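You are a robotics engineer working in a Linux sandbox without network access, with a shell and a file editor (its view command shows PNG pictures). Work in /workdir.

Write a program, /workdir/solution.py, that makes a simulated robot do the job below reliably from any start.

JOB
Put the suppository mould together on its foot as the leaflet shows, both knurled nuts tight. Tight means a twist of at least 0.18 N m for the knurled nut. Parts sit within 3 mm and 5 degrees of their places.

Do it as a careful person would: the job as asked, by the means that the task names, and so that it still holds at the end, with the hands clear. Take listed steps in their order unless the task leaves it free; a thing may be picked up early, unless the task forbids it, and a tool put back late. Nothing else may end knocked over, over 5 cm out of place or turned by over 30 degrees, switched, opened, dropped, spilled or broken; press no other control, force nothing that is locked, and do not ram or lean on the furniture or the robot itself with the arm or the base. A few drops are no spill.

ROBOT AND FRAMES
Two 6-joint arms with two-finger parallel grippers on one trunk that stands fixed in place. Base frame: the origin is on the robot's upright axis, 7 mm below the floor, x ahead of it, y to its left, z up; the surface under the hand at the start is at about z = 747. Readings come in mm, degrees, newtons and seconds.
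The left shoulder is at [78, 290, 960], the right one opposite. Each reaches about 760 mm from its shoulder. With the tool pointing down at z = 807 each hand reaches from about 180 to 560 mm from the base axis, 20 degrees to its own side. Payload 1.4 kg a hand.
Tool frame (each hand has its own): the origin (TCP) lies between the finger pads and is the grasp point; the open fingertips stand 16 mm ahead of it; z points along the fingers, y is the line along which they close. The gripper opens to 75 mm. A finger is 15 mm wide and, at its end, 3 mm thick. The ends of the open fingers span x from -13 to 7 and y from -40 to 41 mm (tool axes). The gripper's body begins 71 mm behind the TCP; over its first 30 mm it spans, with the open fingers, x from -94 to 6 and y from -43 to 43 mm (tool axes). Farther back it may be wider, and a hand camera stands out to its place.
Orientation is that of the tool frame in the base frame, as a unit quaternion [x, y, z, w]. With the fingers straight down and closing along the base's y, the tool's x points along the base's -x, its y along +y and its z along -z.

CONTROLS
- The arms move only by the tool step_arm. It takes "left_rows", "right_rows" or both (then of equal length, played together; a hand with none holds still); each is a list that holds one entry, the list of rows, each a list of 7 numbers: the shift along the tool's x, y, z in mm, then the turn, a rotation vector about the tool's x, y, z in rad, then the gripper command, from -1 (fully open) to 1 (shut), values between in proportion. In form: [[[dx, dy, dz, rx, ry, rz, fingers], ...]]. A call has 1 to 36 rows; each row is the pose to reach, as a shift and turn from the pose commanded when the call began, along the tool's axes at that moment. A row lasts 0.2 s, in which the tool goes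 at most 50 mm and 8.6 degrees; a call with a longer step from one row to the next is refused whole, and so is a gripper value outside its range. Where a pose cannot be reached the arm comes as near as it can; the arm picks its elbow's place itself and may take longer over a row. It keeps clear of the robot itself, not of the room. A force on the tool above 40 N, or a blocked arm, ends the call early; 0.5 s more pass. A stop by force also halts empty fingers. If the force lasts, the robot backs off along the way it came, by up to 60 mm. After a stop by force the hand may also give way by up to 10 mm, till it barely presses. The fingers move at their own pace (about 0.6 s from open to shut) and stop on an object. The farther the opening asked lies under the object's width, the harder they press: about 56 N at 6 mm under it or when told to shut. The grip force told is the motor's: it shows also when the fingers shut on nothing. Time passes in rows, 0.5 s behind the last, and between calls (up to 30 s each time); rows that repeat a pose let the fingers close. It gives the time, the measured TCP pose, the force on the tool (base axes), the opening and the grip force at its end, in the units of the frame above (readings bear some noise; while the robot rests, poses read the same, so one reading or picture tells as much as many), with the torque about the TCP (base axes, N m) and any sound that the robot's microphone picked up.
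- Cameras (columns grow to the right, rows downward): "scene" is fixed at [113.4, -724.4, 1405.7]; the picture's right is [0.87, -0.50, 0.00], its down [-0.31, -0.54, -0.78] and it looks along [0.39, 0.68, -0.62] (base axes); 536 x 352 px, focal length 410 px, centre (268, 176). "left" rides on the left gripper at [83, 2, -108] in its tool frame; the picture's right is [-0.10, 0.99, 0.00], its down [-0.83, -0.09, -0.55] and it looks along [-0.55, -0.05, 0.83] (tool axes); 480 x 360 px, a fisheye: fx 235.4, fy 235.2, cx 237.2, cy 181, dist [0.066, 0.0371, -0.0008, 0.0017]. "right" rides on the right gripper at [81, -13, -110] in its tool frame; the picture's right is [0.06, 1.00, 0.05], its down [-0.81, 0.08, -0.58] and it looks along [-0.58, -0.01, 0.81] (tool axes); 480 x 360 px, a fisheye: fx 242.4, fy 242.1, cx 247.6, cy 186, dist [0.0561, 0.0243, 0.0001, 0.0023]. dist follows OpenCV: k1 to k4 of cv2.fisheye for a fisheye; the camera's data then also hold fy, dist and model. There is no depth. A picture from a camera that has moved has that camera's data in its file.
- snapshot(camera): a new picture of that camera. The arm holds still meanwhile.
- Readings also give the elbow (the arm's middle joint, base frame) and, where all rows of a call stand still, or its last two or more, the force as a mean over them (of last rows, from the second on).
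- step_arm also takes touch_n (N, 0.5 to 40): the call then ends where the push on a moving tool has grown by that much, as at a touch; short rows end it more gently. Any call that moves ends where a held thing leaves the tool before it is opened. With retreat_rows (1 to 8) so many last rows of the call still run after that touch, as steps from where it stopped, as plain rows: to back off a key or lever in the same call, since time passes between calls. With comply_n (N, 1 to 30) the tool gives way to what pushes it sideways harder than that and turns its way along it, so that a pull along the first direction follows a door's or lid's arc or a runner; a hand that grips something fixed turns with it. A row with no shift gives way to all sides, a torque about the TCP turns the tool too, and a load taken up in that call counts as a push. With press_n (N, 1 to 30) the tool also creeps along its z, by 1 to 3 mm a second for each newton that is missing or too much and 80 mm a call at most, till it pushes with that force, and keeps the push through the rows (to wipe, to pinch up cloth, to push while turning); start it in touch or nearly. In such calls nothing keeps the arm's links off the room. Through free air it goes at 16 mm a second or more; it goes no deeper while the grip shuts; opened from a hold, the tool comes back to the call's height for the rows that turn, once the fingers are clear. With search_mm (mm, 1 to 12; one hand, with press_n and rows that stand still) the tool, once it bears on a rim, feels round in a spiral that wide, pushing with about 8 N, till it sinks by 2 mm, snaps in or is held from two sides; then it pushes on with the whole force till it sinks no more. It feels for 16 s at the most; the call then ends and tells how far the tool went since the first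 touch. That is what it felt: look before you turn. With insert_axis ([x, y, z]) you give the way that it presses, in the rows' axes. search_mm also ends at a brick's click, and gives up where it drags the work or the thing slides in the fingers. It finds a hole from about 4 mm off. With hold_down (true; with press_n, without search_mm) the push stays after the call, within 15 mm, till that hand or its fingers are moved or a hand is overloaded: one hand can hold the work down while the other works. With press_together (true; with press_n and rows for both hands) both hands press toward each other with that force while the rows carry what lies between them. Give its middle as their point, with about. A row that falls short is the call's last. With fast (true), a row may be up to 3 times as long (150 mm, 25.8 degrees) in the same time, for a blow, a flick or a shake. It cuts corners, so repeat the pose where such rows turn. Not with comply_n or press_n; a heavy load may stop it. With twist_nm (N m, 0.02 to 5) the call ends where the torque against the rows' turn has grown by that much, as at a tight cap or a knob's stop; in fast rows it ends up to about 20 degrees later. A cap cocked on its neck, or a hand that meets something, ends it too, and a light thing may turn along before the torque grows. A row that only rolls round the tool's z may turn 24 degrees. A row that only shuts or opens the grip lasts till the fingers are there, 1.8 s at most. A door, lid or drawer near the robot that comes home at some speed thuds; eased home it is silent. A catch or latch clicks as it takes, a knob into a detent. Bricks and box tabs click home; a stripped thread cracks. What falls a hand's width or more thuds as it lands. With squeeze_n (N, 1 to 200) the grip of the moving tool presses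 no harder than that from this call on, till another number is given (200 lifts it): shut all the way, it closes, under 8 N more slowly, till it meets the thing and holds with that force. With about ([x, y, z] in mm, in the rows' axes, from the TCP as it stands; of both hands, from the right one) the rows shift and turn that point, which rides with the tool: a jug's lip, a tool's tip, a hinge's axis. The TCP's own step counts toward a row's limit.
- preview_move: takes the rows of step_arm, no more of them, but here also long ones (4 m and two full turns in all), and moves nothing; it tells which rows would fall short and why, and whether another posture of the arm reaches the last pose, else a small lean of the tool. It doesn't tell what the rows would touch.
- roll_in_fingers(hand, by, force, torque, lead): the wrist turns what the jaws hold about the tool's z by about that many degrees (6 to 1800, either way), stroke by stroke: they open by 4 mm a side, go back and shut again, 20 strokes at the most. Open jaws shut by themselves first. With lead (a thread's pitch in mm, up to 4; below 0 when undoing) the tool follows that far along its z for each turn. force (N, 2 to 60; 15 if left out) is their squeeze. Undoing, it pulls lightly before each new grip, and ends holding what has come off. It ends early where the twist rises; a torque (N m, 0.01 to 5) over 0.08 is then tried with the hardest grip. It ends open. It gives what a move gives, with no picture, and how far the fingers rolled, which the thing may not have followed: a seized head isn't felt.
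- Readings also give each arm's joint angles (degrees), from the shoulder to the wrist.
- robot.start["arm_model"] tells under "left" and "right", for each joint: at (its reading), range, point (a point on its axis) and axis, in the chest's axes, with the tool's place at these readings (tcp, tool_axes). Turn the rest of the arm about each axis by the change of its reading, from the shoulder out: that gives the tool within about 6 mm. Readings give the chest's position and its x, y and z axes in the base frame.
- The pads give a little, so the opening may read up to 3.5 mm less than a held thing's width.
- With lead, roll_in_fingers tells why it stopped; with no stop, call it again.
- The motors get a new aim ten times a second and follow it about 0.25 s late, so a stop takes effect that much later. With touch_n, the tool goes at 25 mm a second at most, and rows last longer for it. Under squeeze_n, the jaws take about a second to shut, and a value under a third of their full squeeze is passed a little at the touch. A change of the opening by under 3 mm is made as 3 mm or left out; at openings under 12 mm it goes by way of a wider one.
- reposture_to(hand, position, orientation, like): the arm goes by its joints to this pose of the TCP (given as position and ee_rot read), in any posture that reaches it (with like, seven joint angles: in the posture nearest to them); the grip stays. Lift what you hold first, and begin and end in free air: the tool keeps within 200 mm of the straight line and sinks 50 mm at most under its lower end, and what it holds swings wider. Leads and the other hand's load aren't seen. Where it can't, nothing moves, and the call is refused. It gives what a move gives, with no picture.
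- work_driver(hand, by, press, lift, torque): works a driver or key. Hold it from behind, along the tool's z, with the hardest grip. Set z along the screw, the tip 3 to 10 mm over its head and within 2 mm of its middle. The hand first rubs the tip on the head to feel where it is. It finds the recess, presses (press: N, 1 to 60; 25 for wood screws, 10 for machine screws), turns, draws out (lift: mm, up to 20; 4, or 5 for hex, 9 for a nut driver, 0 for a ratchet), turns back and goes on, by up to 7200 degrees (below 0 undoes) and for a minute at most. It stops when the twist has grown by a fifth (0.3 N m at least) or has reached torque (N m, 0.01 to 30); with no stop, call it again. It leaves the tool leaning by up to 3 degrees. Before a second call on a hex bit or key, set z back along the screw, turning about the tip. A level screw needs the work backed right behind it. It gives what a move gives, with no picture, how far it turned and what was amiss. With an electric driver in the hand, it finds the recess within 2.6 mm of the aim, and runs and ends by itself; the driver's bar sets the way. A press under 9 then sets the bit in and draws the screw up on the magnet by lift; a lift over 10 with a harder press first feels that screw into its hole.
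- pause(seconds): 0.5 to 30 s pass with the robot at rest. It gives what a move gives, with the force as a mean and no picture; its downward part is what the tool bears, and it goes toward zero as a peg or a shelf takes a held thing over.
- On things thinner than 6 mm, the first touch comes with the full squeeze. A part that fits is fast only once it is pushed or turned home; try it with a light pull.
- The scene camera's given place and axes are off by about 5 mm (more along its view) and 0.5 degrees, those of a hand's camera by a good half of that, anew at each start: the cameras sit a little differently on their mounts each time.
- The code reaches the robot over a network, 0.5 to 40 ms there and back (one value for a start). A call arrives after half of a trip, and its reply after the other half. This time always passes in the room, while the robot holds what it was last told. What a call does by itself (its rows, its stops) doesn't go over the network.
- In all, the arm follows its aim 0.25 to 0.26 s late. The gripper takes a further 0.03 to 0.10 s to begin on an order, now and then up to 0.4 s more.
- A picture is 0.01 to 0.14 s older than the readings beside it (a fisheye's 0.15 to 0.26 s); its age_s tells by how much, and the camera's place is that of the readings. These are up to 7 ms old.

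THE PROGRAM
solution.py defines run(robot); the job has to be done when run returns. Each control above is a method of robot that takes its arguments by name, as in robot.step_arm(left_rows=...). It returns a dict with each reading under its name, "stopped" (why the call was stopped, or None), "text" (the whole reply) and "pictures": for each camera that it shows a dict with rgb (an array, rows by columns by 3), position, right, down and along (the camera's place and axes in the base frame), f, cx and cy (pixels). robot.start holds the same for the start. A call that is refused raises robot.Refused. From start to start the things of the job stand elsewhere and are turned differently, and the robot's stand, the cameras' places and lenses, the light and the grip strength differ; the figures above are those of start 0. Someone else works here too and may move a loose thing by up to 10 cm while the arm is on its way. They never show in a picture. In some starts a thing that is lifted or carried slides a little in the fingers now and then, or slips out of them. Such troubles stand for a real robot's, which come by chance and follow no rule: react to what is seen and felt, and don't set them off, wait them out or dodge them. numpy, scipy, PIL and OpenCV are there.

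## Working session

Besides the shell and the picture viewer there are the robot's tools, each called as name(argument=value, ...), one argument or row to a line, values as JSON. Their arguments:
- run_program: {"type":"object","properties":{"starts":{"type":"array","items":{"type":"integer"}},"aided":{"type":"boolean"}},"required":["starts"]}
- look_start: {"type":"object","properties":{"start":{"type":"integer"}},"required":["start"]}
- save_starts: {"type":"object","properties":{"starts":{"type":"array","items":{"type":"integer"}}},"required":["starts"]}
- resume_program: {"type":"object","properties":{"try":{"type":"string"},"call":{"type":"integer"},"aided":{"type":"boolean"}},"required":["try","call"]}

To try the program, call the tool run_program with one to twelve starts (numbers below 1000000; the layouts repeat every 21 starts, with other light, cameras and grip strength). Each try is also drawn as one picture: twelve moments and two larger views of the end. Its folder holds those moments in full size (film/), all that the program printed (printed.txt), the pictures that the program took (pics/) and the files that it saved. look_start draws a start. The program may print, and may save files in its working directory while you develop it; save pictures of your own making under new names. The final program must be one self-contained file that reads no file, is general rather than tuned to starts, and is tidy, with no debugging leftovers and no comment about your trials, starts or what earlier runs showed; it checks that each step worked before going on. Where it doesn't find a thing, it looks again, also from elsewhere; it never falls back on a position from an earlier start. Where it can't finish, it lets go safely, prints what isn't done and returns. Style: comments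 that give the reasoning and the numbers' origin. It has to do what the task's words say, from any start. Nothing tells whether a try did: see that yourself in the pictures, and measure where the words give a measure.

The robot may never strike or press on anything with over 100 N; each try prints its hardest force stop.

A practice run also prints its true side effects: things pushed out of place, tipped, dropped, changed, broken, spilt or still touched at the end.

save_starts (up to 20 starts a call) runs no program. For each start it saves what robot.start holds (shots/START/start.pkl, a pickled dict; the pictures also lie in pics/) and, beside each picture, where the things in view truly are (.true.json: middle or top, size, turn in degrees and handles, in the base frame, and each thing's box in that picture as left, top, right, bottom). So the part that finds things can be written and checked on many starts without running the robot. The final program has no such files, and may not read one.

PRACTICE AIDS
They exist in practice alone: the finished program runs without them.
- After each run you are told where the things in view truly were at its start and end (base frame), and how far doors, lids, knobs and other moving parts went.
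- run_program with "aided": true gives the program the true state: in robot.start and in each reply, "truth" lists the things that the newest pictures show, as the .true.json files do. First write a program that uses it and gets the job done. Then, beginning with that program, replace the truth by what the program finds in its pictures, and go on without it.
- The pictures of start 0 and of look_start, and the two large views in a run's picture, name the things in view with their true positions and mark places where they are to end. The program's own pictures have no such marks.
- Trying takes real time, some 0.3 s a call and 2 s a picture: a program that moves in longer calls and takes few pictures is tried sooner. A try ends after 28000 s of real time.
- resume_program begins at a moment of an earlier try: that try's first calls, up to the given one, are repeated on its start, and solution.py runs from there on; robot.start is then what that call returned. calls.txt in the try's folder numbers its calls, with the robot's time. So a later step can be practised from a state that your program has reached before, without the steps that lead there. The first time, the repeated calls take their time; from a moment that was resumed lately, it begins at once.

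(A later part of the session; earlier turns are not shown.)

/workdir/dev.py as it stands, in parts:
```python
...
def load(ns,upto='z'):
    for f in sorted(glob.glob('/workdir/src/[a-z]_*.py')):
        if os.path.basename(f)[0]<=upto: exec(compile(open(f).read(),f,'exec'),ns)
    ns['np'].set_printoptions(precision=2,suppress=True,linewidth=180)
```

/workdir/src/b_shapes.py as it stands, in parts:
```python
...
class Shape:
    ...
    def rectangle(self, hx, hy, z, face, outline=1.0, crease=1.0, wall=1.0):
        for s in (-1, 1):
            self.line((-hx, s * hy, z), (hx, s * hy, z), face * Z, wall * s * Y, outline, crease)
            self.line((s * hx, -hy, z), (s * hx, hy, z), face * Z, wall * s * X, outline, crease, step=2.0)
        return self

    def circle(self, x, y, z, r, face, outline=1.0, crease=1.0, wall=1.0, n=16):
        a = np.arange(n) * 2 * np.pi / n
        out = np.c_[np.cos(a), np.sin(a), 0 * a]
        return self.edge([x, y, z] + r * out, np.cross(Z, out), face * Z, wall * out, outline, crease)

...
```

```bash
cd /workdir && cat src/e_view.py
```

```text
# ----------------------------------------------------------------------------------------------
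# One picture of a hand camera: colours to find parts by, edges to measure them by
# ----------------------------------------------------------------------------------------------

GAMMA = 2.2     # a blurred edge lies at the steepest step of the light itself, not of the pixel values


def ramp(value, zero, one):
    return np.clip((value - zero) / (one - zero), 0, 1)


def colour_maps(rgb):
    """How well each pixel fits each colour, from 0 to 1. Colours are taken relative to the green
    mat in the same picture, which cancels the camera's cast and exposure."""
    r, g, b = np.log(cv2.GaussianBlur(rgb, (0, 0), .7) + 8).transpose(2, 0, 1)
    red, blue = r - g, b - g
    green = (red + blue < -.2) & (red < -.05) & (blue < -.02)
    red0, blue0, g0 = [np.median(c[green]) for c in (red, blue, g)] if green.sum() > 2000 else (-.22, -.22, 4.9)
    red, blue, bright = red - red0, blue - blue0, g - g0
    paler = (red + blue) / -(red0 + blue0)      # 0 for the mat's green, about 1 for grey
    brass, azure = ramp(red - blue, .24, .36) * ramp(red, .12, .2), ramp(blue - red, .1, .2) * ramp(blue, .12, .2)
    bare = np.maximum.reduce([ramp(paler, .35, .6), brass, azure])
    grey = bare * (1 - brass) * ramp(blue - red, .3, .2)
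    return {"mat": 1 - bare, "bare": bare, "brass": brass, "blue": azure, "light": grey * ramp(bright, -.3, -.1),
            "dark": grey * ramp(bright, -.2, -.4), "metal": np.maximum(ramp(paler, .2, .45), ramp(abs(bright), .15, .35))}


def sample(image, uv):
    flat = uv.reshape(-1, 2).astype(np.float32)
    padded = np.resize(flat, (len(flat) // 1024 + 1, 1024, 2))      # cv2.remap wants a picture-shaped map
    values = cv2.remap(image, padded, None, cv2.INTER_LINEAR, borderMode=cv2.BORDER_REPLICATE)
    return values.reshape(-1, *image.shape[2:])[:len(flat)].reshape(uv.shape[:-1] + image.shape[2:])


def scaled(T, scale):
    return pose(T[:3, :3] * scale, T[:3, 3])


class Outline:
    """The visible edge samples of a shape at some pose: pixels, normals, weights, and how each pixel
    moves with the shape's shift (mm), its turn about its origin (rad) and the scale."""

    def __init__(self, view, shape, T, scale, others):
        eye = apply(inv(T), view.eye) / scale
        local, along, weight = shape.edges(eye)
        facing = (weight > 0) & ~shape.hides(eye, local, -.3)
        local, along, weight = local[facing], along[facing], weight[facing]
        points = apply(T, local * scale)
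        shown = view.shows(points, scale, others)
        self.share = weight[shown].sum() / weight.sum()
        points, along, weight = points[shown], along[shown] @ T[:3, :3].T, weight[shown]
        self.uv = view.project(points)
        per_mm = np.stack([(view.project(points + .01 * axis) - self.uv) / .01 for axis in (X, Y, Z)], -1)
        tangent = np.einsum("nij,nj->ni", per_mm, along)
        self.weight = weight * np.minimum(norm(tangent) / 1.2, 1)     # crowded samples tell the same thing
        self.expected = self.weight * np.minimum(weight, 1)           # a faint edge may be missing altogether
        self.normal = unit(tangent) @ [[0, 1], [-1, 0]]
        lever = (points - T[:3, 3])[:, None]
        self.motion = np.dstack([per_mm, np.cross(lever, per_mm), np.sum(lever * per_mm, -1) / scale])
        self.across = np.einsum("ni,nij->nj", self.normal, self.motion)


class View:
    def __init__(self, picture, hand, state):
        self.lens, self.hand, self.state = picture, hand, state
        rgb = picture["rgb"].astype(np.float32)
        light = (rgb / 128) ** GAMMA / GAMMA
        channels = [light.mean(2), light[..., 0] - light[..., 1], .8 * (light[..., 2] - light[..., 1])]
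        self.image = cv2.GaussianBlur(np.dstack(channels), (0, 0), .6)
        self.colours = {name: values.astype(np.float32) for name, values in colour_maps(rgb).items()}
        self.clear = np.pad(np.ones(np.array(rgb.shape[:2]) - 6, np.float32), 3)
        self.camera = np.eye(4)

    @property
    def eye(self):
        return self.camera[:3, 3]

    def project(self, points):
        x, y, z = np.moveaxis((points - self.eye) @ self.camera[:3, :3], -1, 0)
        r = np.sqrt(x * x + y * y) + 1e-9
        theta, k, lens = np.arctan2(r, z), self.lens["dist"], self.lens
        t = theta * theta
        d = theta * (1 + t * (k[0] + t * (k[1] + t * (k[2] + t * k[3])))) / r
        return np.stack([lens["cx"] + lens["f"] * x * d, lens["cy"] + lens["fy"] * y * d], -1)

    def cover(self, hulls, margin):
        """Leaves out the pixels of these convex point sets, and a margin of pixels round them."""
        for hull in hulls:
            hull = (hull[:, None] + hull[None]).reshape(-1, 3) / 2 if len(hull) < 10 else hull
            hull = hull[unit(hull - self.eye) @ self.camera[:3, 2] > .1]
            if len(hull):
                outline = cv2.convexHull(np.round(self.project(hull)).astype(np.int32))
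                cv2.fillConvexPoly(self.clear, outline, 0)
                cv2.polylines(self.clear, [outline], True, 0, 2 * margin)

    def shows(self, points, scale=1.0, others=()):
        """Whether each point is in the picture and behind neither a hand nor one of the other (shape, pose)."""
        shown = sample(self.clear, self.project(points)) > .5
        for shape, T in others:
            back = inv(T)
            shown &= ~shape.hides(apply(back, self.eye) / scale, apply(back, points) / scale, 1.0)
        return shown

    def colour(self, name, points):
        """The colour's fit at each point, and whether the point is clear of the hands."""
        uv = self.project(points)
        return sample(self.colours[name], uv), sample(self.clear, uv)

    def edge_maps(self):
        """For eight directions, how much of an edge facing that way is near each pixel."""
        gx, gy = (cv2.Sobel(self.image, -1, *d) / 8 for d in ((1, 0), (0, 1)))
        level = cv2.blur(self.image[..., 0], (5, 5)) * GAMMA + .03
        xx, xy, yy = (cv2.GaussianBlur(np.sum(p, 2) / level, (0, 0), .7) for p in (gx * gx, gx * gy, gy * gy))
        facing = [(xx - yy) * float(np.cos(2 * a)) + 2 * xy * float(np.sin(2 * a)) for a in np.arange(8) * np.pi / 8]
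        return np.stack([cv2.GaussianBlur(ramp(np.sqrt(np.maximum(f, 0)), .015, .09), (0, 0), 1.0) for f in facing])

    def search(self, outline, spread, reach):
        """The change of pose, among those that the covariance spread allows and that move the outline
        by at most reach pixels, which lays it best on the picture's edges."""
        values, vectors = np.linalg.eigh(spread)
        root = vectors * np.sqrt(np.maximum(values, 0))
        motion = outline.motion @ root
        values, vectors = np.linalg.eigh(np.einsum("n,nij,nik->jk", outline.weight / outline.weight.sum(), motion, motion))
        pixels = np.sqrt(np.maximum(values, 1e-9))
        step = 1.5
        if 3 * pixels.max() < 2 * step:
            return np.zeros(7)
        while np.prod(2 * (np.minimum(3 * pixels, reach) // step) + 1) > 12000:
            step *= 1.1
        counts = (np.minimum(3 * pixels, reach) // step).astype(int)
        grid = (np.indices(2 * counts + 1).reshape(7, -1).T - counts) * step / pixels
        few = slice(None, None, 1 + len(motion) // 90)
        uv = outline.uv[few] + np.tensordot(grid, motion[few] @ vectors, (1, 2))
        u, v = np.moveaxis(np.clip(uv + .5, 0, np.array(self.clear.shape[::-1]) - 1).astype(int), -1, 0)
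        facing = np.round(heading(outline.normal[few].T) / 22.5).astype(int) % 8
        found = np.where(self.clear[v, u] > 0, self.edge_maps[facing, v, u], .25)
        score = found @ outline.weight[few] / outline.weight[few].sum() - .004 * np.sum(grid ** 2, 1)
        return root @ vectors @ grid[score.argmax()]

    def match(self, outline, reach):
        """For each sample: the offset along its normal to a clear edge within reach pixels, and that edge's strength."""
        offsets = np.arange(-reach - 1, reach + 1.01, .5)
        uv = outline.uv[:, None] + outline.normal[:, None] * offsets[:, None]
        beside = .8 * outline.normal[:, None, ::-1] * [1, -1]
        lines = sample(self.image, np.stack([uv - beside, uv, uv + beside]))
        profile = lines.mean(0)
        slope = norm(profile[:, 2:] - profile[:, :-2])
        parallel = norm(lines[2] - lines[0])[:, 1:-1] < 1.1 * slope        # to within 35 degrees
        strength = parallel * slope / np.sqrt(cv2.blur(profile[..., 0], (7, 1))[:, 1:-1] * GAMMA + .03)
        a, b, c, strength, offsets = slope[:, :-2], slope[:, 1:-1], slope[:, 2:], strength[:, 1:-1], offsets[2:-2]
        strength = strength * ((b >= a) & (b > c) & (strength > .035))
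        best = np.arange(len(b)), np.argmax(np.sqrt(strength) * np.exp(-(offsets / reach) ** 2), 1)
        between = np.clip(.25 * (a - c)[best] / np.minimum((a - 2 * b + c)[best], -1e-6), -.25, .25)
        return offsets[best[1]] + between, np.minimum(strength[best] / .12, 1)

    def fit(self, shape, T, scale, spread, others=(), reach=25):
        """Lays a shape's edges on the picture's, starting from T and scale, whose covariance is spread.
        None if too little of it is in sight."""
        outline = Outline(self, shape, T, scale, others)
        if outline.weight.sum() < 6:
            return None
        change = self.search(outline, spread, reach)
        for window in (4, 3, 3, 2, 2):
            outline = Outline(self, shape, nudged(T, change[:6]), scale + change[6], others)
            if outline.weight.sum() < 6:
                return None
            offset, strength = self.match(outline, window)
            weight = outline.weight * strength / (1 + (4 * offset / window) ** 2) ** 2
            weight = weight / .3 ** 2 / (2 + weight.sum() / 60)    # the samples share part of their error
            information = outline.across.T @ (outline.across * weight[:, None])
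            pull = outline.across.T @ (weight * offset) + information @ change
            change = spread @ np.linalg.solve(np.eye(7) + information @ spread, pull)
        support = np.average((strength > 0) * ramp(abs(offset), 1.2, .6), weights=outline.expected)
        return SimpleNamespace(T=nudged(T, change[:6]), scale=scale + change[6], information=information, pull=pull,
                               support=support, share=outline.share, size=outline.weight.sum(),
                               surprise=np.sqrt(max(change @ (pull - information @ change), 0)))

    def likeness(self, kind, T, scale, others=()):
        """How well the colours at a pose are those of that kind of part."""
        fits = []
        for name, points in kind.probes.items():
            points = apply(T, points * scale)
            fits += list(self.colour(name, points)[0][self.shows(points, scale, others)])
        return np.mean(fits) if fits else 1.0

    def candidates(self, kind, way, spots, scale):
        """The poses, with the part's middle at one of the spots on the table and lying that way, in
        which it has its own colour and mat all round; the best first."""
        base = scaled(way, scale)
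        base[:3, 3] = way[2, 3] * scale * Z - (base[:3, :3] @ kind.middle) * [1, 1, 0]
        hull = apply(base, kind.hull)
        name, first = next(iter(kind.probes.items()))
        first = apply(base, first)
        tops = spots + first[:, 2].mean() * Z
        uv, mm_per_pixel = self.project(tops), norm(tops - self.eye) / self.lens["f"]
        near = mm_per_pixel < 2.4
        for colour, within in ((name, norm(first[:, :2]).min() + 3), ("mat", np.ptp(hull, axis=0).min() + 25)):
            distance = cv2.distanceTransform((self.colours[colour] * self.clear < .5).astype(np.uint8), cv2.DIST_L2, 3)
            near &= sample(distance, uv) * mm_per_pixel < within
        turns = np.array([rz(a) for a in np.arange(0, kind.period(way), min(480 / norm(hull[:, :2]).max(), 20))])
        spot, turn = (a.ravel() for a in np.meshgrid(np.flatnonzero(near), np.arange(len(turns))))
        score = np.zeros(len(spot))

        def placed(points):
            return spots[spot, None] + (points @ turns.transpose(0, 2, 1))[turn]

        for name, points in [(name, first[[0, -1]])] + [(n, apply(base, p)) for n, p in kind.probes.items()]:
            fits, clear = self.colour(name, placed(points))
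            fits = np.mean(fits * clear + .5 * (1 - clear), 1)
            spot, turn, score = (a[fits > .55] for a in (spot, turn, score + fits / (1 + len(kind.probes))))
        # Of two points just outside the part, one on the table and one level with its top, one is
        # seen against the mat from wherever the camera looks.
        outward = np.array([rz(a)[0] for a in range(0, 360, 30)])
        half = np.ptp(hull, axis=0) / 2 + 6
        ring = half * outward / abs(outward).max(1, keepdims=True)
        low, high = (fits * clear + .5 * (1 - clear) for fits, clear in
                     (self.colour("mat", placed(ring + z * Z)) for z in (0, min(hull[:, 2].max(), 2 * first[:, 2].max()))))
        round_it = np.maximum(low, high).mean(1)
        score = (score + round_it) * (round_it > .55)
        found = []
        while len(found) < kind.count + 2 and score.any():
            i = score.argmax()
            found.append(pose(turns[turn[i]], spots[spot[i]]) @ pose(way[:3, :3], base[:3, 3]))
            score[norm(spots[spot] - spots[spot[i]]) < 25] = 0
        return found
```

```bash
cd /workdir && cat src/f_world.py
```

```text
# ----------------------------------------------------------------------------------------------
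# What is where: one Kalman filter over the parts' poses and the errors in the arms' readings
# ----------------------------------------------------------------------------------------------

# An arm's hidden errors (degrees, mm): mean and spread over many bundle adjustments of its pictures.
ARM_ERRORS = {"zero": ([0] * 6, [.4, .7, .6, 2.0, 1.6, 2.0]),          # the joints' zero points
              "stand": ([0, 0, 0, 0, -.5, 0], [8, 3, 3, .3, .5, .3]),  # shift and turn of the shoulder
              "mount": ([0] * 6, [2.8, 2.8, 2.8, .3, .3, .3]),         # shift and turn of the camera
              "play": ([.27], [.1]),                                   # backlash of the first joint
              "drift": ([0] * 6, [.1, .1, .1, .15, .15, .15])}         # the rest; it changes as the arm moves
MIDPLANE = shift([0, .5, 0])            # the fingers meet half a millimetre beside the TCP


class Part:
    """One thing of the kit. Its pose T is relative to its holder: "table", a hand or the foot; None if lost."""

    def __init__(self, kind, slot):
        self.kind, self.name, self.slot = kind, kind.name, slot
        self.holder, self.T = None, np.eye(4)


class World:
    def __init__(self, arms):
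        self.arms = arms
        self.x, self.spread = np.zeros(0), np.zeros(0)
        self.scale_slot, self.table_slot = self.reserve([1.0], [.04]), self.reserve([741.0], [7.0])
        self.arm_slots = {hand: {name: self.reserve(*e) for name, e in ARM_ERRORS.items()} for hand in SIDE}
        self.parts = [Part(kind, self.reserve([0] * 6, [0] * 6)) for kind in KINDS.values() for _ in range(kind.count)]
        self.P = np.diag(self.spread ** 2)
        self.foot = self.parts[0]
        self.state = arms.state()
        self.mounts = {}
        for hand in SIDE:
            picture = arms.robot.start["pictures"][hand]
            axes = Rotation.from_matrix(np.c_[picture["right"], picture["down"], picture["along"]]).as_matrix()
            self.mounts[hand] = inv(reading(arms.robot.start, hand) @ MIDPLANE) @ pose(axes, picture["position"])

    def reserve(self, mean, spread):
        self.x, self.spread = np.r_[self.x, mean], np.r_[self.spread, spread]
        return np.arange(len(self.x) - len(mean), len(self.x))

    def named(self, name):
        return [part for part in self.parts if part.name == name]

    @property
    def scale(self):
        return self.x[self.scale_slot[0]]

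    @property
    def table(self):
        return self.x[self.table_slot[0]]

    # ---- frames ------------------------------------------------------------------------------

    def error(self, hand, name):
        return self.x[self.arm_slots[hand][name]]

    def stand(self, hand):
        e = self.error(hand, "stand")
        return shift(e[:3]) @ turned_about(rot(np.radians(e[3:])), SHOULDER[hand])

    def joint_error(self, hand, swung):
        return self.error(hand, "zero") + self.error(hand, "drift") - np.eye(6)[0] * swung * self.error(hand, "play")

    def tool(self, hand):
        """Where the tool truly is."""
        arm = self.state[hand]
        return self.stand(hand) @ forward(hand, arm.q + self.joint_error(hand, arm.swung)) @ MIDPLANE

    def camera(self, hand):
        e = self.error(hand, "mount")
        return self.tool(hand) @ nudged(self.mounts[hand], np.r_[e[:3], np.radians(e[3:])])

    def frame(self, holder):
        if isinstance(holder, Part):
            return self.frame(holder.holder) @ nudged(holder.T, self.x[holder.slot])
        return shift(self.table * Z) if holder == "table" else self.tool(holder)

    def distance(self, part, points):
        return part.kind.shape.distance(apply(inv(self.frame(part)), points) / self.scale) * self.scale

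    def slots_of(self, holder):
        if isinstance(holder, Part):
            return np.r_[holder.slot, self.slots_of(holder.holder)]
        return self.table_slot if holder == "table" else np.concatenate(list(self.arm_slots[holder].values()))

    def sensitivity(self, frame, holder):
        """How frame(holder) shifts and turns with each entry of the state."""
        T, J = frame(holder), np.zeros((6, len(self.x)))
        for i in self.slots_of(holder):
            self.x[i] += 1e-4
            J[:, i] = gap(frame(holder), T) / 1e-4
            self.x[i] -= 1e-4
        return J

    # ---- changes -----------------------------------------------------------------------------

    def follow(self, state):
        """Takes over the arms' readings. What is known of the drift fades over some 15 degrees of motion."""
        for hand in SIDE:
            moved, slot = norm(state[hand].q - self.state[hand].q), self.arm_slots[hand]["drift"]
            kept = np.exp(-moved / 15 - .1 * min(moved, 1))
            self.x[slot] *= kept
            self.P[slot] *= kept
            self.P[:, slot] *= kept
            self.P[slot, slot] += (1 - kept ** 2) * self.spread[slot] ** 2
        self.state = state

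    def put(self, part, holder, T, mm, degrees, pivot=None):
        """Notes that a part is now held by holder at about T (base frame)."""
        part.holder, part.T, self.x[part.slot] = holder, inv(self.frame(holder)) @ T, 0
        self.P[part.slot], self.P[:, part.slot] = 0, 0
        self.doubt(part, mm, degrees, pivot)

    def doubt(self, part, mm, degrees, pivot=None):
        """Notes that a part may have shifted and turned so much, along and about its holder's axes."""
        pivot = apply(part.T, part.kind.middle) if pivot is None else pivot
        spread = np.diag(np.r_[np.broadcast_to(mm, 3), np.radians(np.broadcast_to(degrees, 3))])
        spread[:3, 3:] = np.cross(spread[3:, 3:], part.T[:3, 3] - pivot).T
        self.P[np.ix_(part.slot, part.slot)] += spread @ spread.T

    def lay(self, part, T, mm, degrees):
        """Notes that a part lies on the table at about T, in the nearest of the ways in which it can lie."""
        kind = part.kind
        way = max(kind.ways, key=lambda w: -abs(w[2, 2] - T[2, 2]) if kind.round else w[2, :3] @ T[2, :3])
        level = 2 if abs(way[2, 2]) < .9 else 0
        R = rz(heading(T[:3, level]) - heading(way[:3, level])) @ way[:3, :3]
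        origin = apply(T, kind.middle * self.scale) - R @ kind.middle * self.scale
        self.put(part, "table", pose(R, [*origin[:2], self.table + way[2, 3] * self.scale]),
                 [mm, mm, .15], [.05, .05, degrees if kind.period(way) > 1 else 0])

    def unsettle(self, part, mm, degrees):
        """Notes that a part may have slid so far on whatever it lies on."""
        self.doubt(part, [mm, mm, 0], [0, 0, degrees if part.kind.period(part.T) > 1 else 0])

    # ---- looking -----------------------------------------------------------------------------

    def others(self, part):
        return [(p.kind.shape, self.frame(p)) for p in self.parts if p.holder and p is not part]

    def relative(self, view, holder):
        """How a frame as seen from the view's camera, and the scale, change with each entry of the state."""
        G = np.vstack([self.sensitivity(self.frame, holder) - view.sensitivity, np.eye(len(self.x))[self.scale_slot]])
        G[:3] -= np.cross(view.sensitivity[3:].T, self.frame(holder)[:3, 3] - view.eye).T
        return G

    def absorb(self, fit):
        PG = self.P @ fit.G.T
        gain = PG @ np.linalg.inv(np.eye(7) + fit.information @ fit.G @ PG)
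        self.x += gain @ fit.pull
        self.P -= gain @ fit.information @ PG.T
        self.P = (self.P + self.P.T) / 2
        self.fold()

    def fold(self):
        for part in self.parts:
            part.T, self.x[part.slot] = nudged(part.T, self.x[part.slot]), 0

    def examine(self, view, part, reach=25):
        """The fit of a part where it is believed to be, with a verdict from 0 to 1 on whether it is there."""
        view.camera = self.camera(view.hand)
        others, G = self.others(part), self.relative(view, part)
        fit = view.fit(part.kind.shape, self.frame(part), self.scale, G @ self.P @ G.T, others, reach)
        if fit:
            likeness = view.likeness(part.kind, fit.T, fit.scale, others)
            fit.G, fit.verdict = G, fit.support * ramp(likeness, .1, .6) * ramp(fit.surprise, 12, 6)
        return fit

    def view(self, hand, picture):
        view = View(picture, hand, self.state)
        self.stage(view)
        for h, arm in self.state.items():
            hulls = finger_hulls(arm.opening) + HAND_BODY + (HAND_CAMERA if h != hand else [])
            view.cover([apply(self.tool(h), hull) for hull in hulls], 3)
        return view

    def stage(self, view):
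        self.follow(view.state)
        view.camera, view.sensitivity = self.camera(view.hand), self.sensitivity(self.camera, view.hand)

    def measure_mount(self, hand, picture):
        """The open fingers are in every picture, and they tell how the camera sits on its bracket."""
        view = View(picture, hand, self.state)
        self.stage(view)
        G = self.relative(view, hand)
        G[6] = 0                # the fingers do not share the kit's scale
        fit = view.fit(FingerOutline(self.state[hand].opening), self.tool(hand), 1.0, G @ self.P @ G.T)
        fit.G = G
        if fit.support > .5:
            self.absorb(fit)
        return fit.support > .5

    def track(self, view):
        """Refines all that the view shows. view.seen gets the parts found in their places, view.missed
        those that should have been. The clearest fits go first and narrow the search for the rest."""
        self.stage(view)
        view.seen, fits = {}, {}
        for needed in (.88, .72):
            for part in self.parts:
                if part.holder and part not in view.seen:
                    fit = fits[part] = self.examine(view, part)
                    if fit and fit.verdict > needed and (fit.share > .3 or fit.size > 40):
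                        self.absorb(fit)
                        view.seen[part] = fit
        view.camera = self.camera(view.hand)
        view.missed = [part for part, fit in fits.items() if fit and part not in view.seen and fit.share > .5]
        view.fits = fits  #DEV

    def vacated(self, view, part):
        """Whether the view shows plain mat where the part was."""
        points = apply(self.frame(part), next(iter(part.kind.probes.values())) * self.scale)
        return np.mean(np.prod(view.colour("mat", points), 0)) > .5

    def sightings(self, view, part):
        """The good fits of a lost part anywhere on the table, away from the parts that are known."""
        self.stage(view)
        kind, found = part.kind, []
        step = 3 if kind.round else 5
        spots = np.mgrid[130:830:step, -760:620:step, 0:1].reshape(3, -1).T + self.table * Z
        for other in self.parts:
            if other.holder and other.holder not in SIDE:
                spots = spots[self.distance(other, spots + 8 * Z) > 5]
        for way in kind.ways:
            for T in view.candidates(kind, way, spots, self.scale):
                self.lay(part, T, 100, 20)
                fit = self.examine(view, part, reach=8)
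                part.holder = None
                if fit and fit.verdict > .75 and (fit.share > .7 or fit.share > .4 and fit.size > 50):
                    fit.view, fit.camera, fit.merit = view, view.camera, fit.size * (fit.verdict - .7)
                    found.append(fit)
        return found

    def discover(self, views, parts):
        """Looks for lost parts in these views; the clearest sighting of each counts."""
        for name in KINDS:
            lost = [part for part in parts if part.name == name and not part.holder]
            found = [fit for view in views for fit in self.sightings(view, lost[0])] if lost else []
            while lost and found:
                best = max(found, key=lambda fit: fit.merit)
                middle = apply(best.T, KINDS[name].middle)
                found = [fit for fit in found if norm(apply(fit.T, KINDS[name].middle) - middle) > 22]
                part = min(lost, key=lambda p: norm(p.T[:2, 3] - best.T[:2, 3]))
                self.stage(best.view)
                self.lay(part, best.T, 100, 20)
                fit = self.examine(best.view, part, reach=8)
                if fit and fit.verdict > .72:
                    self.absorb(fit)
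                    best.view.seen[part] = fit
                    lost.remove(part)
                else:
                    part.holder = None

    def calibrate(self, views):
        """The first estimate. The readings are degrees off, too far for the filter to begin from, so the
        large parts are found in each view by itself, and the arms' errors are adjusted till the views agree."""
        seen = []
        for part in self.parts[:4]:
            fits = [max(found, key=lambda fit: fit.merit) for view in views if (found := self.sightings(view, part))]
            groups = [[f for f in fits if norm(f.T[:3, 3] - fit.T[:3, 3]) < 70] for fit in fits]
            group = max(groups, key=lambda g: sum(fit.merit for fit in g), default=[])
            seen += [(part, fit) for fit in sorted(group, key=lambda fit: fit.merit)]
        for part, fit in seen:
            self.lay(part, fit.T, 100, 20)
        free = np.flatnonzero(np.diag(self.P))
        drift = np.concatenate([slots["drift"] for slots in self.arm_slots.values()])
        prior, mean = np.linalg.inv(self.P[np.ix_(free, free)]), self.x[free]
        for tolerance in (3000, 1000, 300, 100, 30, 20):
            H, b = prior.copy(), prior @ (mean - self.x[free])
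            for part, fit in seen:
                self.stage(fit.view)
                T, G = fit.view.camera @ inv(fit.camera) @ fit.T, self.relative(fit.view, part)
                if T[:3, 0] @ self.frame(part)[:3, 0] < 0:
                    T = T @ pose(rz(180))
                error = np.r_[gap(T, self.frame(part)), fit.scale - self.scale]
                turn = block_diag(*[fit.view.camera[:3, :3] @ fit.camera[:3, :3].T] * 2, 1)
                W = turn @ fit.information @ turn.T
                W = np.linalg.solve(np.eye(7) + W @ (G[:, drift] * self.spread[drift] ** 2) @ G[:, drift].T, W)
                W /= 1 + error @ W @ error / tolerance
                G[:, drift] = 0
                H += G[:, free].T @ W @ G[:, free]
                b += G[:, free].T @ W @ error
            self.x[free] += np.linalg.solve(H, b)
        # The same pictures go through the filter next, so most of the certainty is given back.
        self.P[np.ix_(free, free)] = np.linalg.inv(prior + (H - prior) / 20)
        self.fold()
```

```bash
cd /workdir && cat src/base0.py src/e3.py src/e4.py; cat dev.py off.py t6.py; ls runs | head -60; cat runs/012*/calls.txt | head -5
```

```text
import numpy as np, cv2, pickle
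from scipy.spatial.transform import Rotation as Rot
np.set_printoptions(precision=1, suppress=True, linewidth=160)
SIDE = {"left": 1.0, "right": -1.0}
def rot(v): return Rot.from_rotvec(v).as_matrix()
def rotvec(R): return Rot.from_matrix(R).as_rotvec()
def rx(d): return rot([np.radians(d), 0, 0])
def ry(d): return rot([0, np.radians(d), 0])
def rz(d): return rot([0, 0, np.radians(d)])
def pose(R=np.eye(3), p=(0, 0, 0)):
    T = np.eye(4); T[:3, :3] = R; T[:3, 3] = p
    return T
def inv(T): return pose(T[:3, :3].T, -T[:3, :3].T @ T[:3, 3])
DOWN = np.diag([-1.0, 1.0, -1.0])
def ik(hand, T):
    R, p = T[:3, :3], T[:3, 3]
    w = p - R @ [44.0, 0, 166.3] - [60, 300 * SIDE[hand], 960]
    az = np.arctan2(w[1], w[0])
    M = rot([0, 0, -az]) @ R
    z = M[:, 2]
    q5 = np.arcsin(np.clip(z[1], -1, 1))
    pitch = np.arctan2(z[2], z[0])
    if pitch > np.pi / 2: pitch -= 2 * np.pi
    x0 = np.array([np.sin(pitch), 0, -np.cos(pitch)])
    q6 = np.arctan2(np.cross(x0, M[:, 0]) @ z, x0 @ M[:, 0])
    r = np.hypot(w[0], w[1]) - 20 - 74 * np.cos(pitch); h = w[2] - 74 * np.sin(pitch)
    d = np.hypot(r, h)
    c = (264 ** 2 + d * d - 252.2 ** 2) / (2 * 264 * d)
    if abs(c) > 1: return None
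    e1 = np.arctan2(h, r) + np.arccos(c)
    e2 = np.arctan2(h - 264 * np.sin(e1), r - 264 * np.cos(e1))
    e1, e2, pitch, az, q5, q6 = np.degrees([e1, e2, pitch, az, q5, q6])
    q2 = 90 - e1; q3 = 103.76 - e2 - q2; q4 = 90 - pitch - q2 - q3
    s = -SIDE[hand]
    return np.array([s * az, q2, 0, q3, q4, 90 - s * q5, s * q6])
def measured(r, hand): return pose(Rot.from_quat(r[hand + "_ee_rot"]).as_matrix(), r[hand + "_position"])
class Bot:
    def __init__(s, robot):
        s.robot = robot; s.r = robot.start; s.log = [("start", robot.start)]
        s.cmd = {h: measured(s.r, h) for h in SIDE}
        s.grip = {h: -1.0 for h in SIDE}
    def T(s, h): return measured(s.r, h)
    def note(s, tag, r, h):
        s.r = {**s.r, **r}; s.log.append((tag, r, {k: v.copy() for k, v in s.cmd.items()}))
        T = s.T(h)
        print(tag, h, "t", r.get("t"), "p", T[:3, 3], "err", T[:3, 3] - s.cmd[h][:3, 3], np.degrees(rotvec(T[:3, :3] @ s.cmd[h][:3, :3].T)), "F", s.r[h + "_ft_force"], s.r[h + "_wrist_torque"], "op", s.r[h + "_opening"], s.r[h + "_gripper_force"], "stop", r["stopped"])
    def go(s, h, T, grip=None, mm=40, deg=8, hold=0, **kw):
        if grip is not None: s.grip[h] = 1 - 2 * grip / 75
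        D = inv(s.cmd[h]) @ T
        v = rotvec(D[:3, :3])
        n = int(min(36 - hold, max(1, np.ceil(np.linalg.norm(D[:3, 3]) / mm), np.ceil(np.degrees(np.linalg.norm(v)) / deg))))
        rows = [[*map(float, D[:3, 3] * (i + 1) / n), *map(float, v * (i + 1) / n), s.grip[h]] for i in range(n)]
        rows += [rows[-1]] * hold
        r = s.robot.step_arm(**{h + "_rows": [rows]}, **kw)
        s.cmd[h] = T.copy()
        s.note("go", r, h)
        return r
    def rep(s, h, T):
        r = s.robot.reposture_to(hand=h, position=T[:3, 3].tolist(), orientation=Rot.from_matrix(T[:3, :3]).as_quat().tolist(), like=ik(h, T).tolist())
        s.cmd[h] = T.copy(); s.note("rep", r, h)
        return r
    def snap(s, c):
        r = s.robot.snapshot(camera=c); s.log.append(("snap", {**s.r, **r}, None)); return r
    def save(s): pickle.dump(s.log, open("log.pkl", "wb"))
def fk(hand, q):
    s = -SIDE[hand]
    e1 = np.radians(90 - q[1]); e2 = np.radians(103.76 - q[1] - q[3]); pitch = 90 - q[1] - q[3] - q[4]; e3 = np.radians(pitch)
    A = rz(s * q[0])
    w = A @ [20 + 264 * np.cos(e1) + 252.2 * np.cos(e2) + 74 * np.cos(e3), 0, 264 * np.sin(e1) + 252.2 * np.sin(e2) + 74 * np.sin(e3)] + [60, 300 * SIDE[hand], 960]
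    R = A @ ry(-90 - pitch) @ DOWN @ rx(-s * (90 - q[5])) @ rz(s * q[6])
    return pose(R, w + R @ [44.0, 0, 166.3])
JJ = [0, 1, 3, 4, 5, 6]
def jac(hand, q):
    T = fk(hand, q); J = np.zeros((6, 6))
    for k, j in enumerate(JJ):
        d = np.array(q, float); d[j] += .01
        U = fk(hand, d)
        J[:3, k] = (U[:3, 3] - T[:3, 3]) / 1000; J[3:, k] = rotvec(U[:3, :3] @ T[:3, :3].T)
    return J / np.radians(.01)
LO = np.array([-100, -20, -1, 28, -83, 12, -112.]); HI = np.array([100, 112, 1, 160, 83, 168, 112.])
def ok(hand, T):
    q = ik(hand, T)
    return q is not None and (q > LO).all() and (q < HI).all()
def jgo(s, h, T, grip=None):
    if grip is not None: s.grip[h] = 1 - 2 * grip / 75
    q0, q1 = ik(h, s.cmd[h]), ik(h, T)
    n = int(np.clip(np.ceil(np.abs(q1 - q0).sum() / 7), 2, 34))
    rows = []
    for i in range(n):
        D = inv(s.cmd[h]) @ fk(h, q0 + (q1 - q0) * (i + 1) / n)
        rows.append([*map(float, D[:3, 3]), *map(float, rotvec(D[:3, :3])), s.grip[h]])
    r = s.robot.step_arm(**{h + "_rows": [rows + rows[-1:] * 2]})
    s.cmd[h] = T.copy(); s.note("jgo", r, h)
def park(h): return pose(rz(30 * SIDE[h]) @ DOWN, [270, 430 * SIDE[h], 970])
_run2 = run2
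def run2(robot):
    Bot.save0 = Bot.save; keep = []
    Bot.save = lambda s: keep.append(s)
    _run2(robot); b = keep[0]; h = "right"
    T = pose(rz(40) @ DOWN, [440, -200, 870]); jgo(b, h, pose(T[:3, :3], [430, -220, 950]), grip=75); jgo(b, h, T)
    q0 = ik(h, T); tri = lambda t: 2 / np.pi * np.arcsin(np.sin(2 * np.pi * t))
    for i in range(90):
        q = q0 + np.array([1.2, 2, 0, 1.3, 1.6, 1.6, 1.6]) * tri(i / np.array([40, 56, 1, 36, 44, 30, 48]))
        b.go(h, fk(h, q), hold=1); b.snap(h)
    b.save0()
def run(robot):
    import io, contextlib
    with contextlib.redirect_stdout(io.StringIO()):
        b = Bot(robot)
        for h in SIDE: b.rep(h, park(h))
        h = "right"; T = pose(rz(40) @ DOWN, [440, -200, 870]); b.rep(h, pose(T[:3, :3], [430, -220, 950])); jgo(b, h, T)
    q0 = ik(h, T); rng = np.random.default_rng(1); band = np.array([.3, 1, 0, .5, .55, .5, .5]); out = {}
    def play(Q):
        rows = []
        for q in Q:
            D = inv(b.cmd[h]) @ fk(h, q); rows.append([*map(float, D[:3, 3]), *map(float, rotvec(D[:3, :3])), -1.0])
        r = robot.step_arm(right_rows=[rows]); b.cmd[h] = fk(h, Q[-1]); return measured(r, h)
    sg = np.array([1, 1, 0, -1, 1, 1, 1]); cur = q0
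    def shake(q, n, per, a0, a1=0): return [q + sg * band * (a0 + (a1 - a0) * i / n) * np.cos(2 * np.pi * i / per) for i in range(n)] + [q]
    modes = dict(plain=lambda q: [q, q], runup=lambda q: [q - band * 3 * k for k in (1, 1, 1, .66, .33, 0, 0)],
        runfast=lambda q: [q - band * 3 * k for k in (1, 1, 0, 0)],
        sh2=lambda q: shake(q, 12, 2, 3), sh4=lambda q: shake(q, 16, 4, 2.5), sh2l=lambda q: shake(q, 30, 2, 2.5), sh3l=lambda q: shake(q, 30, 3, 2), sh4l=lambda q: shake(q, 32, 4, 1.8))
    for name, f in modes.items():
        E = []
        for i in range(14):
            q = q0 + rng.uniform(-.6, .6, 7) * (band > 0); M = play(f(q))
            E.append(np.r_[(ik(h, M) - q)[JJ], M[:3, 3] - fk(h, q)[:3, 3]])
        np.set_printoptions(precision=2); print(name, np.mean(E, 0)[:6], np.std(E, 0))
"""loads the source parts into one namespace for offline work"""
import glob,pickle,sys,os
def load(ns,upto='z'):
    for f in sorted(glob.glob('/workdir/src/[a-z]_*.py')):
        if os.path.basename(f)[0]<=upto: exec(compile(open(f).read(),f,'exec'),ns)
    ns['np'].set_printoptions(precision=2,suppress=True,linewidth=180)
"""offline replay of survey logs"""
from dev import *
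import time
load(globals(),'f')
LOG=[]
def trace(tag,view,part,fit): LOG.append((tag,view,part,fit))
NAMES={'mould foot':'foot','dust lid':'lid','knurled nut':'nut'}
class FakeArms:
    def __init__(s,L): s.robot=SimpleNamespace(start=L[0][1]); s.st={}; s.set(L[0][1])
    def set(s,r):
        for h in SIDE:
            q=joints(h,reading(r,h)); sw=s.st[h].swung if h in s.st else 0
            if h in s.st: sw=np.clip(sw+(q[0]-s.st[h].q[0])/.27,-1,1)
            s.st[h]=SimpleNamespace(q=q,swung=sw,opening=r[h+'_opening'])
    def state(s): return dict(s.st)
def overlay(w,v,k=1):
    im=cv2.resize(v.lens['rgb'][...,::-1],None,fx=k,fy=k,interpolation=cv2.INTER_CUBIC).copy()
    m=cv2.resize(v.clear,None,fx=k,fy=k)<.5; im[m]=im[m]*.7+[40,0,0]
    v.camera=w.camera(v.hand)
    for p in w.parts:
        if p.holder:
            o=Outline(v,p.kind.shape,w.frame(p),w.scale,w.others(p))
            for u in o.uv: cv2.circle(im,tuple(np.round((u+.5)*k-.5).astype(int)),1 if k>2 else 0,(0,0,255) if p in v.seen else (255,255,0),-1)
    return im[::-1,::-1]
def things_of(L):
    things={}
    for e in L:
        for t in e[1].get('truth',[]): things.setdefault(tuple(t['centre']),t)
    return list(things.values())
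def report(w,things):
    E=[];s=''
    for p in w.parts:
        ts=[t for t in things if NAMES.get(t['name'],t['name'])==p.name]
        if not p.holder: s+=f' MISSING {p.name}';continue
        T=w.frame(p);c=apply(T,p.kind.middle*w.scale)
        if not ts: continue
        t=min(ts,key=lambda t:norm(t['centre']-c));e=(c-t['centre'])[:2];E.append(e)
        if norm(e)>20: s+=f' WRONG {p.name} {c}'
        if p.trust<2: s+=f' weak {p.name}'
        if abs(np.degrees(np.arccos(T[2,2]))-t['tilt'])>8: s+=f' TILT {p.name}'
    sc=np.mean([t['size'][0]/184 for t in things if t['name'] in PLATES]);z=np.mean([t['foot_top_z'][0] for t in things if t['name'] in PLATES])
    E=np.array(E);return f'scale {w.scale-sc:+.3f} z {w.table-z:+.1f} off {np.median(E,0)} rms {norm(E-np.median(E,0)).mean():.1f}'+s
def replay(run,out=None):
    L=pickle.load(open(run+'/log.pkl','rb'));A=FakeArms(L);w=World(A);ims=[];views=[]
    for h in SIDE:
        if not w.measure_mount(h,L[0][1]['pictures'][h]): print('mount failed',h)
    for e in L[1:]:
        A.set(e[1]);w.follow(A.state())
        if e[0]=='snap':
            for h,pic in e[1]['pictures'].items():
                if h=='scene': continue
                if w.state[h].opening>70 and '008' not in run: w.measure_mount(h,pic);continue
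                v=w.view(h,pic);v.n=len(views);views.append(v)
    w.calibrate(views)
    for v in views: w.track(v)
    w.discover(views,w.parts)
    for v in views: w.track(v);ims.append(overlay(w,v))
    for p in w.parts: p.trust=sum(p in v.seen for v in views)
    if out:
        while len(ims)%5: ims.append(ims[0]*0)
        cv2.imwrite(out,np.vstack([np.hstack(ims[i:i+5]) for i in range(0,len(ims),5)]))
    w.views=views
    return w,things_of(L)
if __name__=='__main__':
    for st in sys.argv[1:]:
        t=time.time();w,things=replay(glob.glob(f'runs/0[01][90]_start{st}')[0],f'v/s{st}.png')
        print(st,f'{time.time()-t:.0f}s',report(w,things),'seen',sum(len(v.seen) for v in w.views),'missed',' '.join(f'{v.n}:{p.name[:5]}{v.fits[p].verdict*100:.0f}' for v in w.views for p in v.missed),flush=True)
from off import *
def crop(w,v,p,r=45,size=300,draw=True):
    f=v.fits[p];c=v.project(apply(f.T,p.kind.middle));r=r*v.lens['f']/norm(f.T[:3,3]-v.eye)*.75;k=size/(2*r)
    M=np.array([[-k,0,size/2+k*c[0]],[0,-k,size/2+k*c[1]]]);im=cv2.warpAffine(np.ascontiguousarray(v.lens['rgb'][...,::-1]),M,(size,size),flags=cv2.INTER_CUBIC)
    o=Outline(v,p.kind.shape,w.frame(p),w.scale,w.others(p));off,st=v.match(o,2)
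    for u,a,b in zip(o.uv,off,st): cv2.circle(im,tuple(np.round(M@np.r_[u,1]).astype(int)),1,(0,0,255) if b>0 and abs(a)<.9 else (255,255,0) if b>0 else (255,0,255),-1)
    cv2.putText(im,f'{f.support:.2f}',(3,15),0,.5,(0,255,255));return im
if __name__=='__main__':
  rows=[]
  for st in (0,8,7):
    w,th=replay(f'runs/008_start{st}');print(report(w,th));C={'guide pin':[],'nut':[]}
    for v in w.views:
        w.track(v)
        for p,f in v.fits.items():
            if f and p.name in C and f.share>.9: C[p.name].append((norm(f.T[:3,3]-v.eye),crop(w,v,p,45 if p.name!='nut' else 32)))
    rows.append(np.hstack([x[1] for n,k in (('guide pin',4),('nut',2)) for x in sorted(C[n],key=lambda x:x[0])[:k]]))
  cv2.imwrite('v/m.png',np.vstack(rows))
002_start0
004_start0
005_start0
006_start0
006_start21
007_start0
008_start0
008_start14
008_start2
008_start4
008_start7
008_start8
009_start0
009_start1
009_start10
009_start2
009_start3
009_start4
009_start5
009_start6
009_start7
009_start8
009_start9
010_start11
010_start12
010_start13
010_start14
010_start15
010_start16
010_start17
010_start18
010_start19
010_start20
011_start7
011_start9
012_start7
012_start9
1 1.4 s reposture_to
2 2.3 s reposture_to
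3 3.5 s reposture_to
4 5.4 s step_arm
5 6.3 s step_arm
```

View /workdir/start0/pics/000_scene.png

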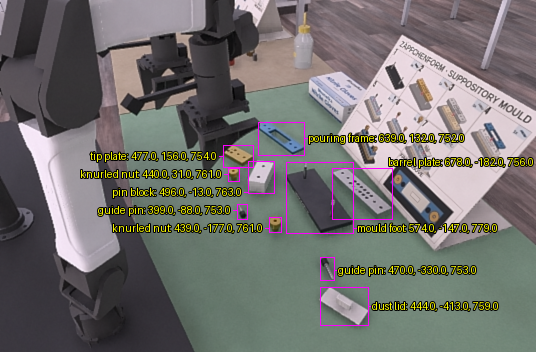

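```bash
cd /workdir && sed -n 1,12p tab.py && python3 - <<'E'
import pickle,json
L=pickle.load(open('runs/009_start2/log.pkl','rb'))
th={}
for e in L:
    for t in e[1].get('truth',[]): th.setdefault(tuple(t['centre']),t)
for t in list(th.values())[:4]: print(t)
print([t['name'] for t in th.values()])
print({k:v for k,v in L[3][1].items() if k not in('pictures','truth')})
E
```

```text
import json,pickle,sys,numpy as np
def truth(s):
    T={}
    for c in ('scene','left','right'):
        for t in json.load(open(f'shots/{s}/pics/000_{c}.true.json'))['things']:
            T[(t['name'],tuple(t.get('centre',t.get('top',[]))))]=t
    return list(T.values())
if __name__=='__main__':
  allT={s:truth(s) for s in range(40)}
  names=sorted({t['name'] for s in allT for t in allT[s]})
  print(names)
  for n in names:
{'name': 'tip plate', 'centre': [352.0, 193.0, 742.0], 'size': [191.0, 46.0, 15.0], 'yaw': -31.0, 'tilt': 0, 'foot_top_z': [735.0, 749.0]}
{'name': 'barrel plate', 'centre': [739.0, -303.0, 744.0], 'size': [191.0, 46.0, 19.0], 'yaw': 105.0, 'tilt': 0, 'foot_top_z': [735.0, 753.0]}
{'name': 'pouring frame', 'centre': [599.0, 255.0, 740.0], 'size': [191.0, 46.0, 10.0], 'yaw': -16.0, 'tilt': 0, 'foot_top_z': [735.0, 745.0]}
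{'name': 'guide pin', 'centre': [396.0, -4.0, 741.0], 'size': [17.0, 17.0, 54.0], 'yaw': -101.0, 'tilt': 83, 'foot_top_z': [729.0, 754.0]}
['tip plate', 'barrel plate', 'pouring frame', 'guide pin', 'guide pin', 'dust lid', 'knurled nut', 'knurled nut', 'pin block', 'mould foot', 'leaflet', 'box of nitrile gloves', 'scrap tray', 'wash bottle']
{'stopped': None, 'text': 'taken', 't': 2.1, 'left_position': [274.5, 432.6, 969.0], 'left_ee_rot': [-0.261, 0.965, 0.004, 0.003], 'left_ft_force': [1.4, 0.6, 0.8], 'left_wrist_torque': [0.01, 0.0, 0.01], 'left_opening': 75.0, 'left_gripper_force': 0.2, 'left_joint angles': [-31.3, 4.9, 0.0, 102.0, 72.7, 90.4, -1.0], 'left_elbow': [96.0, 321.9, 1223.0], 'right_position': [270.7, -430.5, 968.6], 'right_ee_rot': [0.253, 0.967, -0.001, -0.005], 'right_ft_force': [-0.6, 0.4, -0.5], 'right_wrist_torque': [-0.07, 0.0, -0.01], 'right_opening': 75.0, 'right_gripper_force': 0.0, 'right_joint angles': [-31.3, 4.8, 0.0, 102.3, 73.4, 90.2, -2.0], 'right_elbow': [96.0, -322.0, 1223.0], 'chest position': [-0.0, 0.2, 959.9], 'chest axes': [[1.0, 0.0, 0.0], [0.0, 1.0, 0.0], [0.0, 0.0, 1.0]], 'arm_model': {'left': {'at': [17.5, 15.65, 0.0, 92.48, 71.97, 89.8, 17.48], 'range': [[-148.0, 173.0], [-88.0, 118.0], [0.0, 0.0], [2.0, 175.0], [-88.0, 88.0], [2.0, 178.0], [-118.0, 118.0]], 'point': [[60.0, 300.0, -40.9], [79.1, 294.0, 0.0], [79.1, 294.0, 0.0], [147.0, 272.5, 254.2], [386.8, 196.9, 235.0], [424.4, 185.1, 160.9], [386.6, 196.9, 125.7]], 'axis': [[0.0, 0.0, -1.0], [0.3008, 0.9537, 0.0], [0.0, 0.0, 0.0], [0.3008, 0.9537, 0.0], [0.3008, 0.9537, 0.0], [0.9537, -0.3008, -0.0017], [0.0027, 0.0028, 1.0]], 'slides': [False, False, False, False, False, False, False], 'tcp': [342.3, 196.5, -5.2], 'tool_axes': [[-1.0, 0.0004, 0.0027], [0.0004, 1.0, -0.0028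], [-0.0027, -0.0028, -1.0]]}, 'right': {'at': [-25.63, 5.62, 0.0, 100.83, 73.52, 90.86, -25.57], 'range': [[-148.0, 173.0], [-88.0, 118.0], [0.0, 0.0], [2.0, 175.0], [-88.0, 88.0], [2.0, 178.0], [-118.0, 118.0]], 'point': [[60.0, -300.0, -40.9], [78.0, -308.6, 0.0], [78.0, -308.6, 0.0], [101.4, -319.8, 262.7], [328.5, -428.8, 250.9], [364.2, -445.9, 176.9], [328.4, -429.3, 141.6]], 'axis': [[0.0, 0.0, 1.0], [0.4325, 0.9016, 0.0], [0.0, 0.0, 0.0], [0.4325, 0.9016, 0.0], [0.4325, 0.9016, 0.0], [-0.9016, 0.4325, -0.0005], [-0.006, -0.0137, -0.9999]], 'slides': [False, False, False, False, False, False, False], 'tcp': [283.6, -431.1, 10.9], 'tool_axes': [[-1.0, 0.0011, 0.006], [0.001, 0.9999, -0.0137], [-0.006, -0.0137, -0.9999]]}}, 'taken': ''}
```

```bash
cd /workdir && cat > lay.py <<'E'
import pickle,glob,cv2,numpy as np,sys
def things(s):
    L=pickle.load(open(glob.glob(f'runs/0[01][90]_start{s}')[0]+'/log.pkl','rb'));th={}
    for e in L:
        for t in e[1].get('truth',[]): th.setdefault(tuple(t['centre']),t)
    return list(th.values())
COL={'tip plate':(40,170,220),'barrel plate':(170,170,170),'pouring frame':(220,120,30),'guide pin':(0,0,200),'dust lid':(200,0,200),'knurled nut':(0,120,255),'pin block':(0,160,0),'mould foot':(0,0,0)}
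K=.36
def px(p): return (int((480-p[1])*K),int((900-p[0])*K))
def draw(s):
    im=np.full((int(800*K),int(1200*K),3),255,np.uint8)
    for y in(300,-300):
        for r in(477,680): cv2.circle(im,px((60,y)),int(r*K),(210,210,210),1)
    cv2.rectangle(im,px((168,430)),px((0,-430)),(90,90,90),-1)
    for t in things(s):
        c=np.array(t['centre'][:2]);a=np.radians(t['yaw']);sz=t['size'][:2]
        if t['name']=='guide pin': sz=[t['size'][2],8]
        R=np.array([[np.cos(a),-np.sin(a)],[np.sin(a),np.cos(a)]])
        P=np.array([px(c+R@(np.array(sz)*[i,j]/2)) for i,j in((1,1),(1,-1),(-1,-1),(-1,1))])
        if t['name'] in COL: cv2.fillConvexPoly(im,P,COL[t['name']])
        else: cv2.polylines(im,[P],True,(120,120,255),1)
    cv2.putText(im,str(s),(5,20),0,.7,(0,0,0),2);cv2.rectangle(im,(0,0),im.shape[1::-1],(0,0,0),1)
    return im
if __name__=='__main__':
    ims=[draw(s) for s in range(21)];ims+= [ims[0]*0]*3
    cv2.imwrite('v/m.png',np.vstack([np.hstack(ims[i:i+4]) for i in range(0,24,4)]))
E
python3 lay.py
```

```text
(no output)
```

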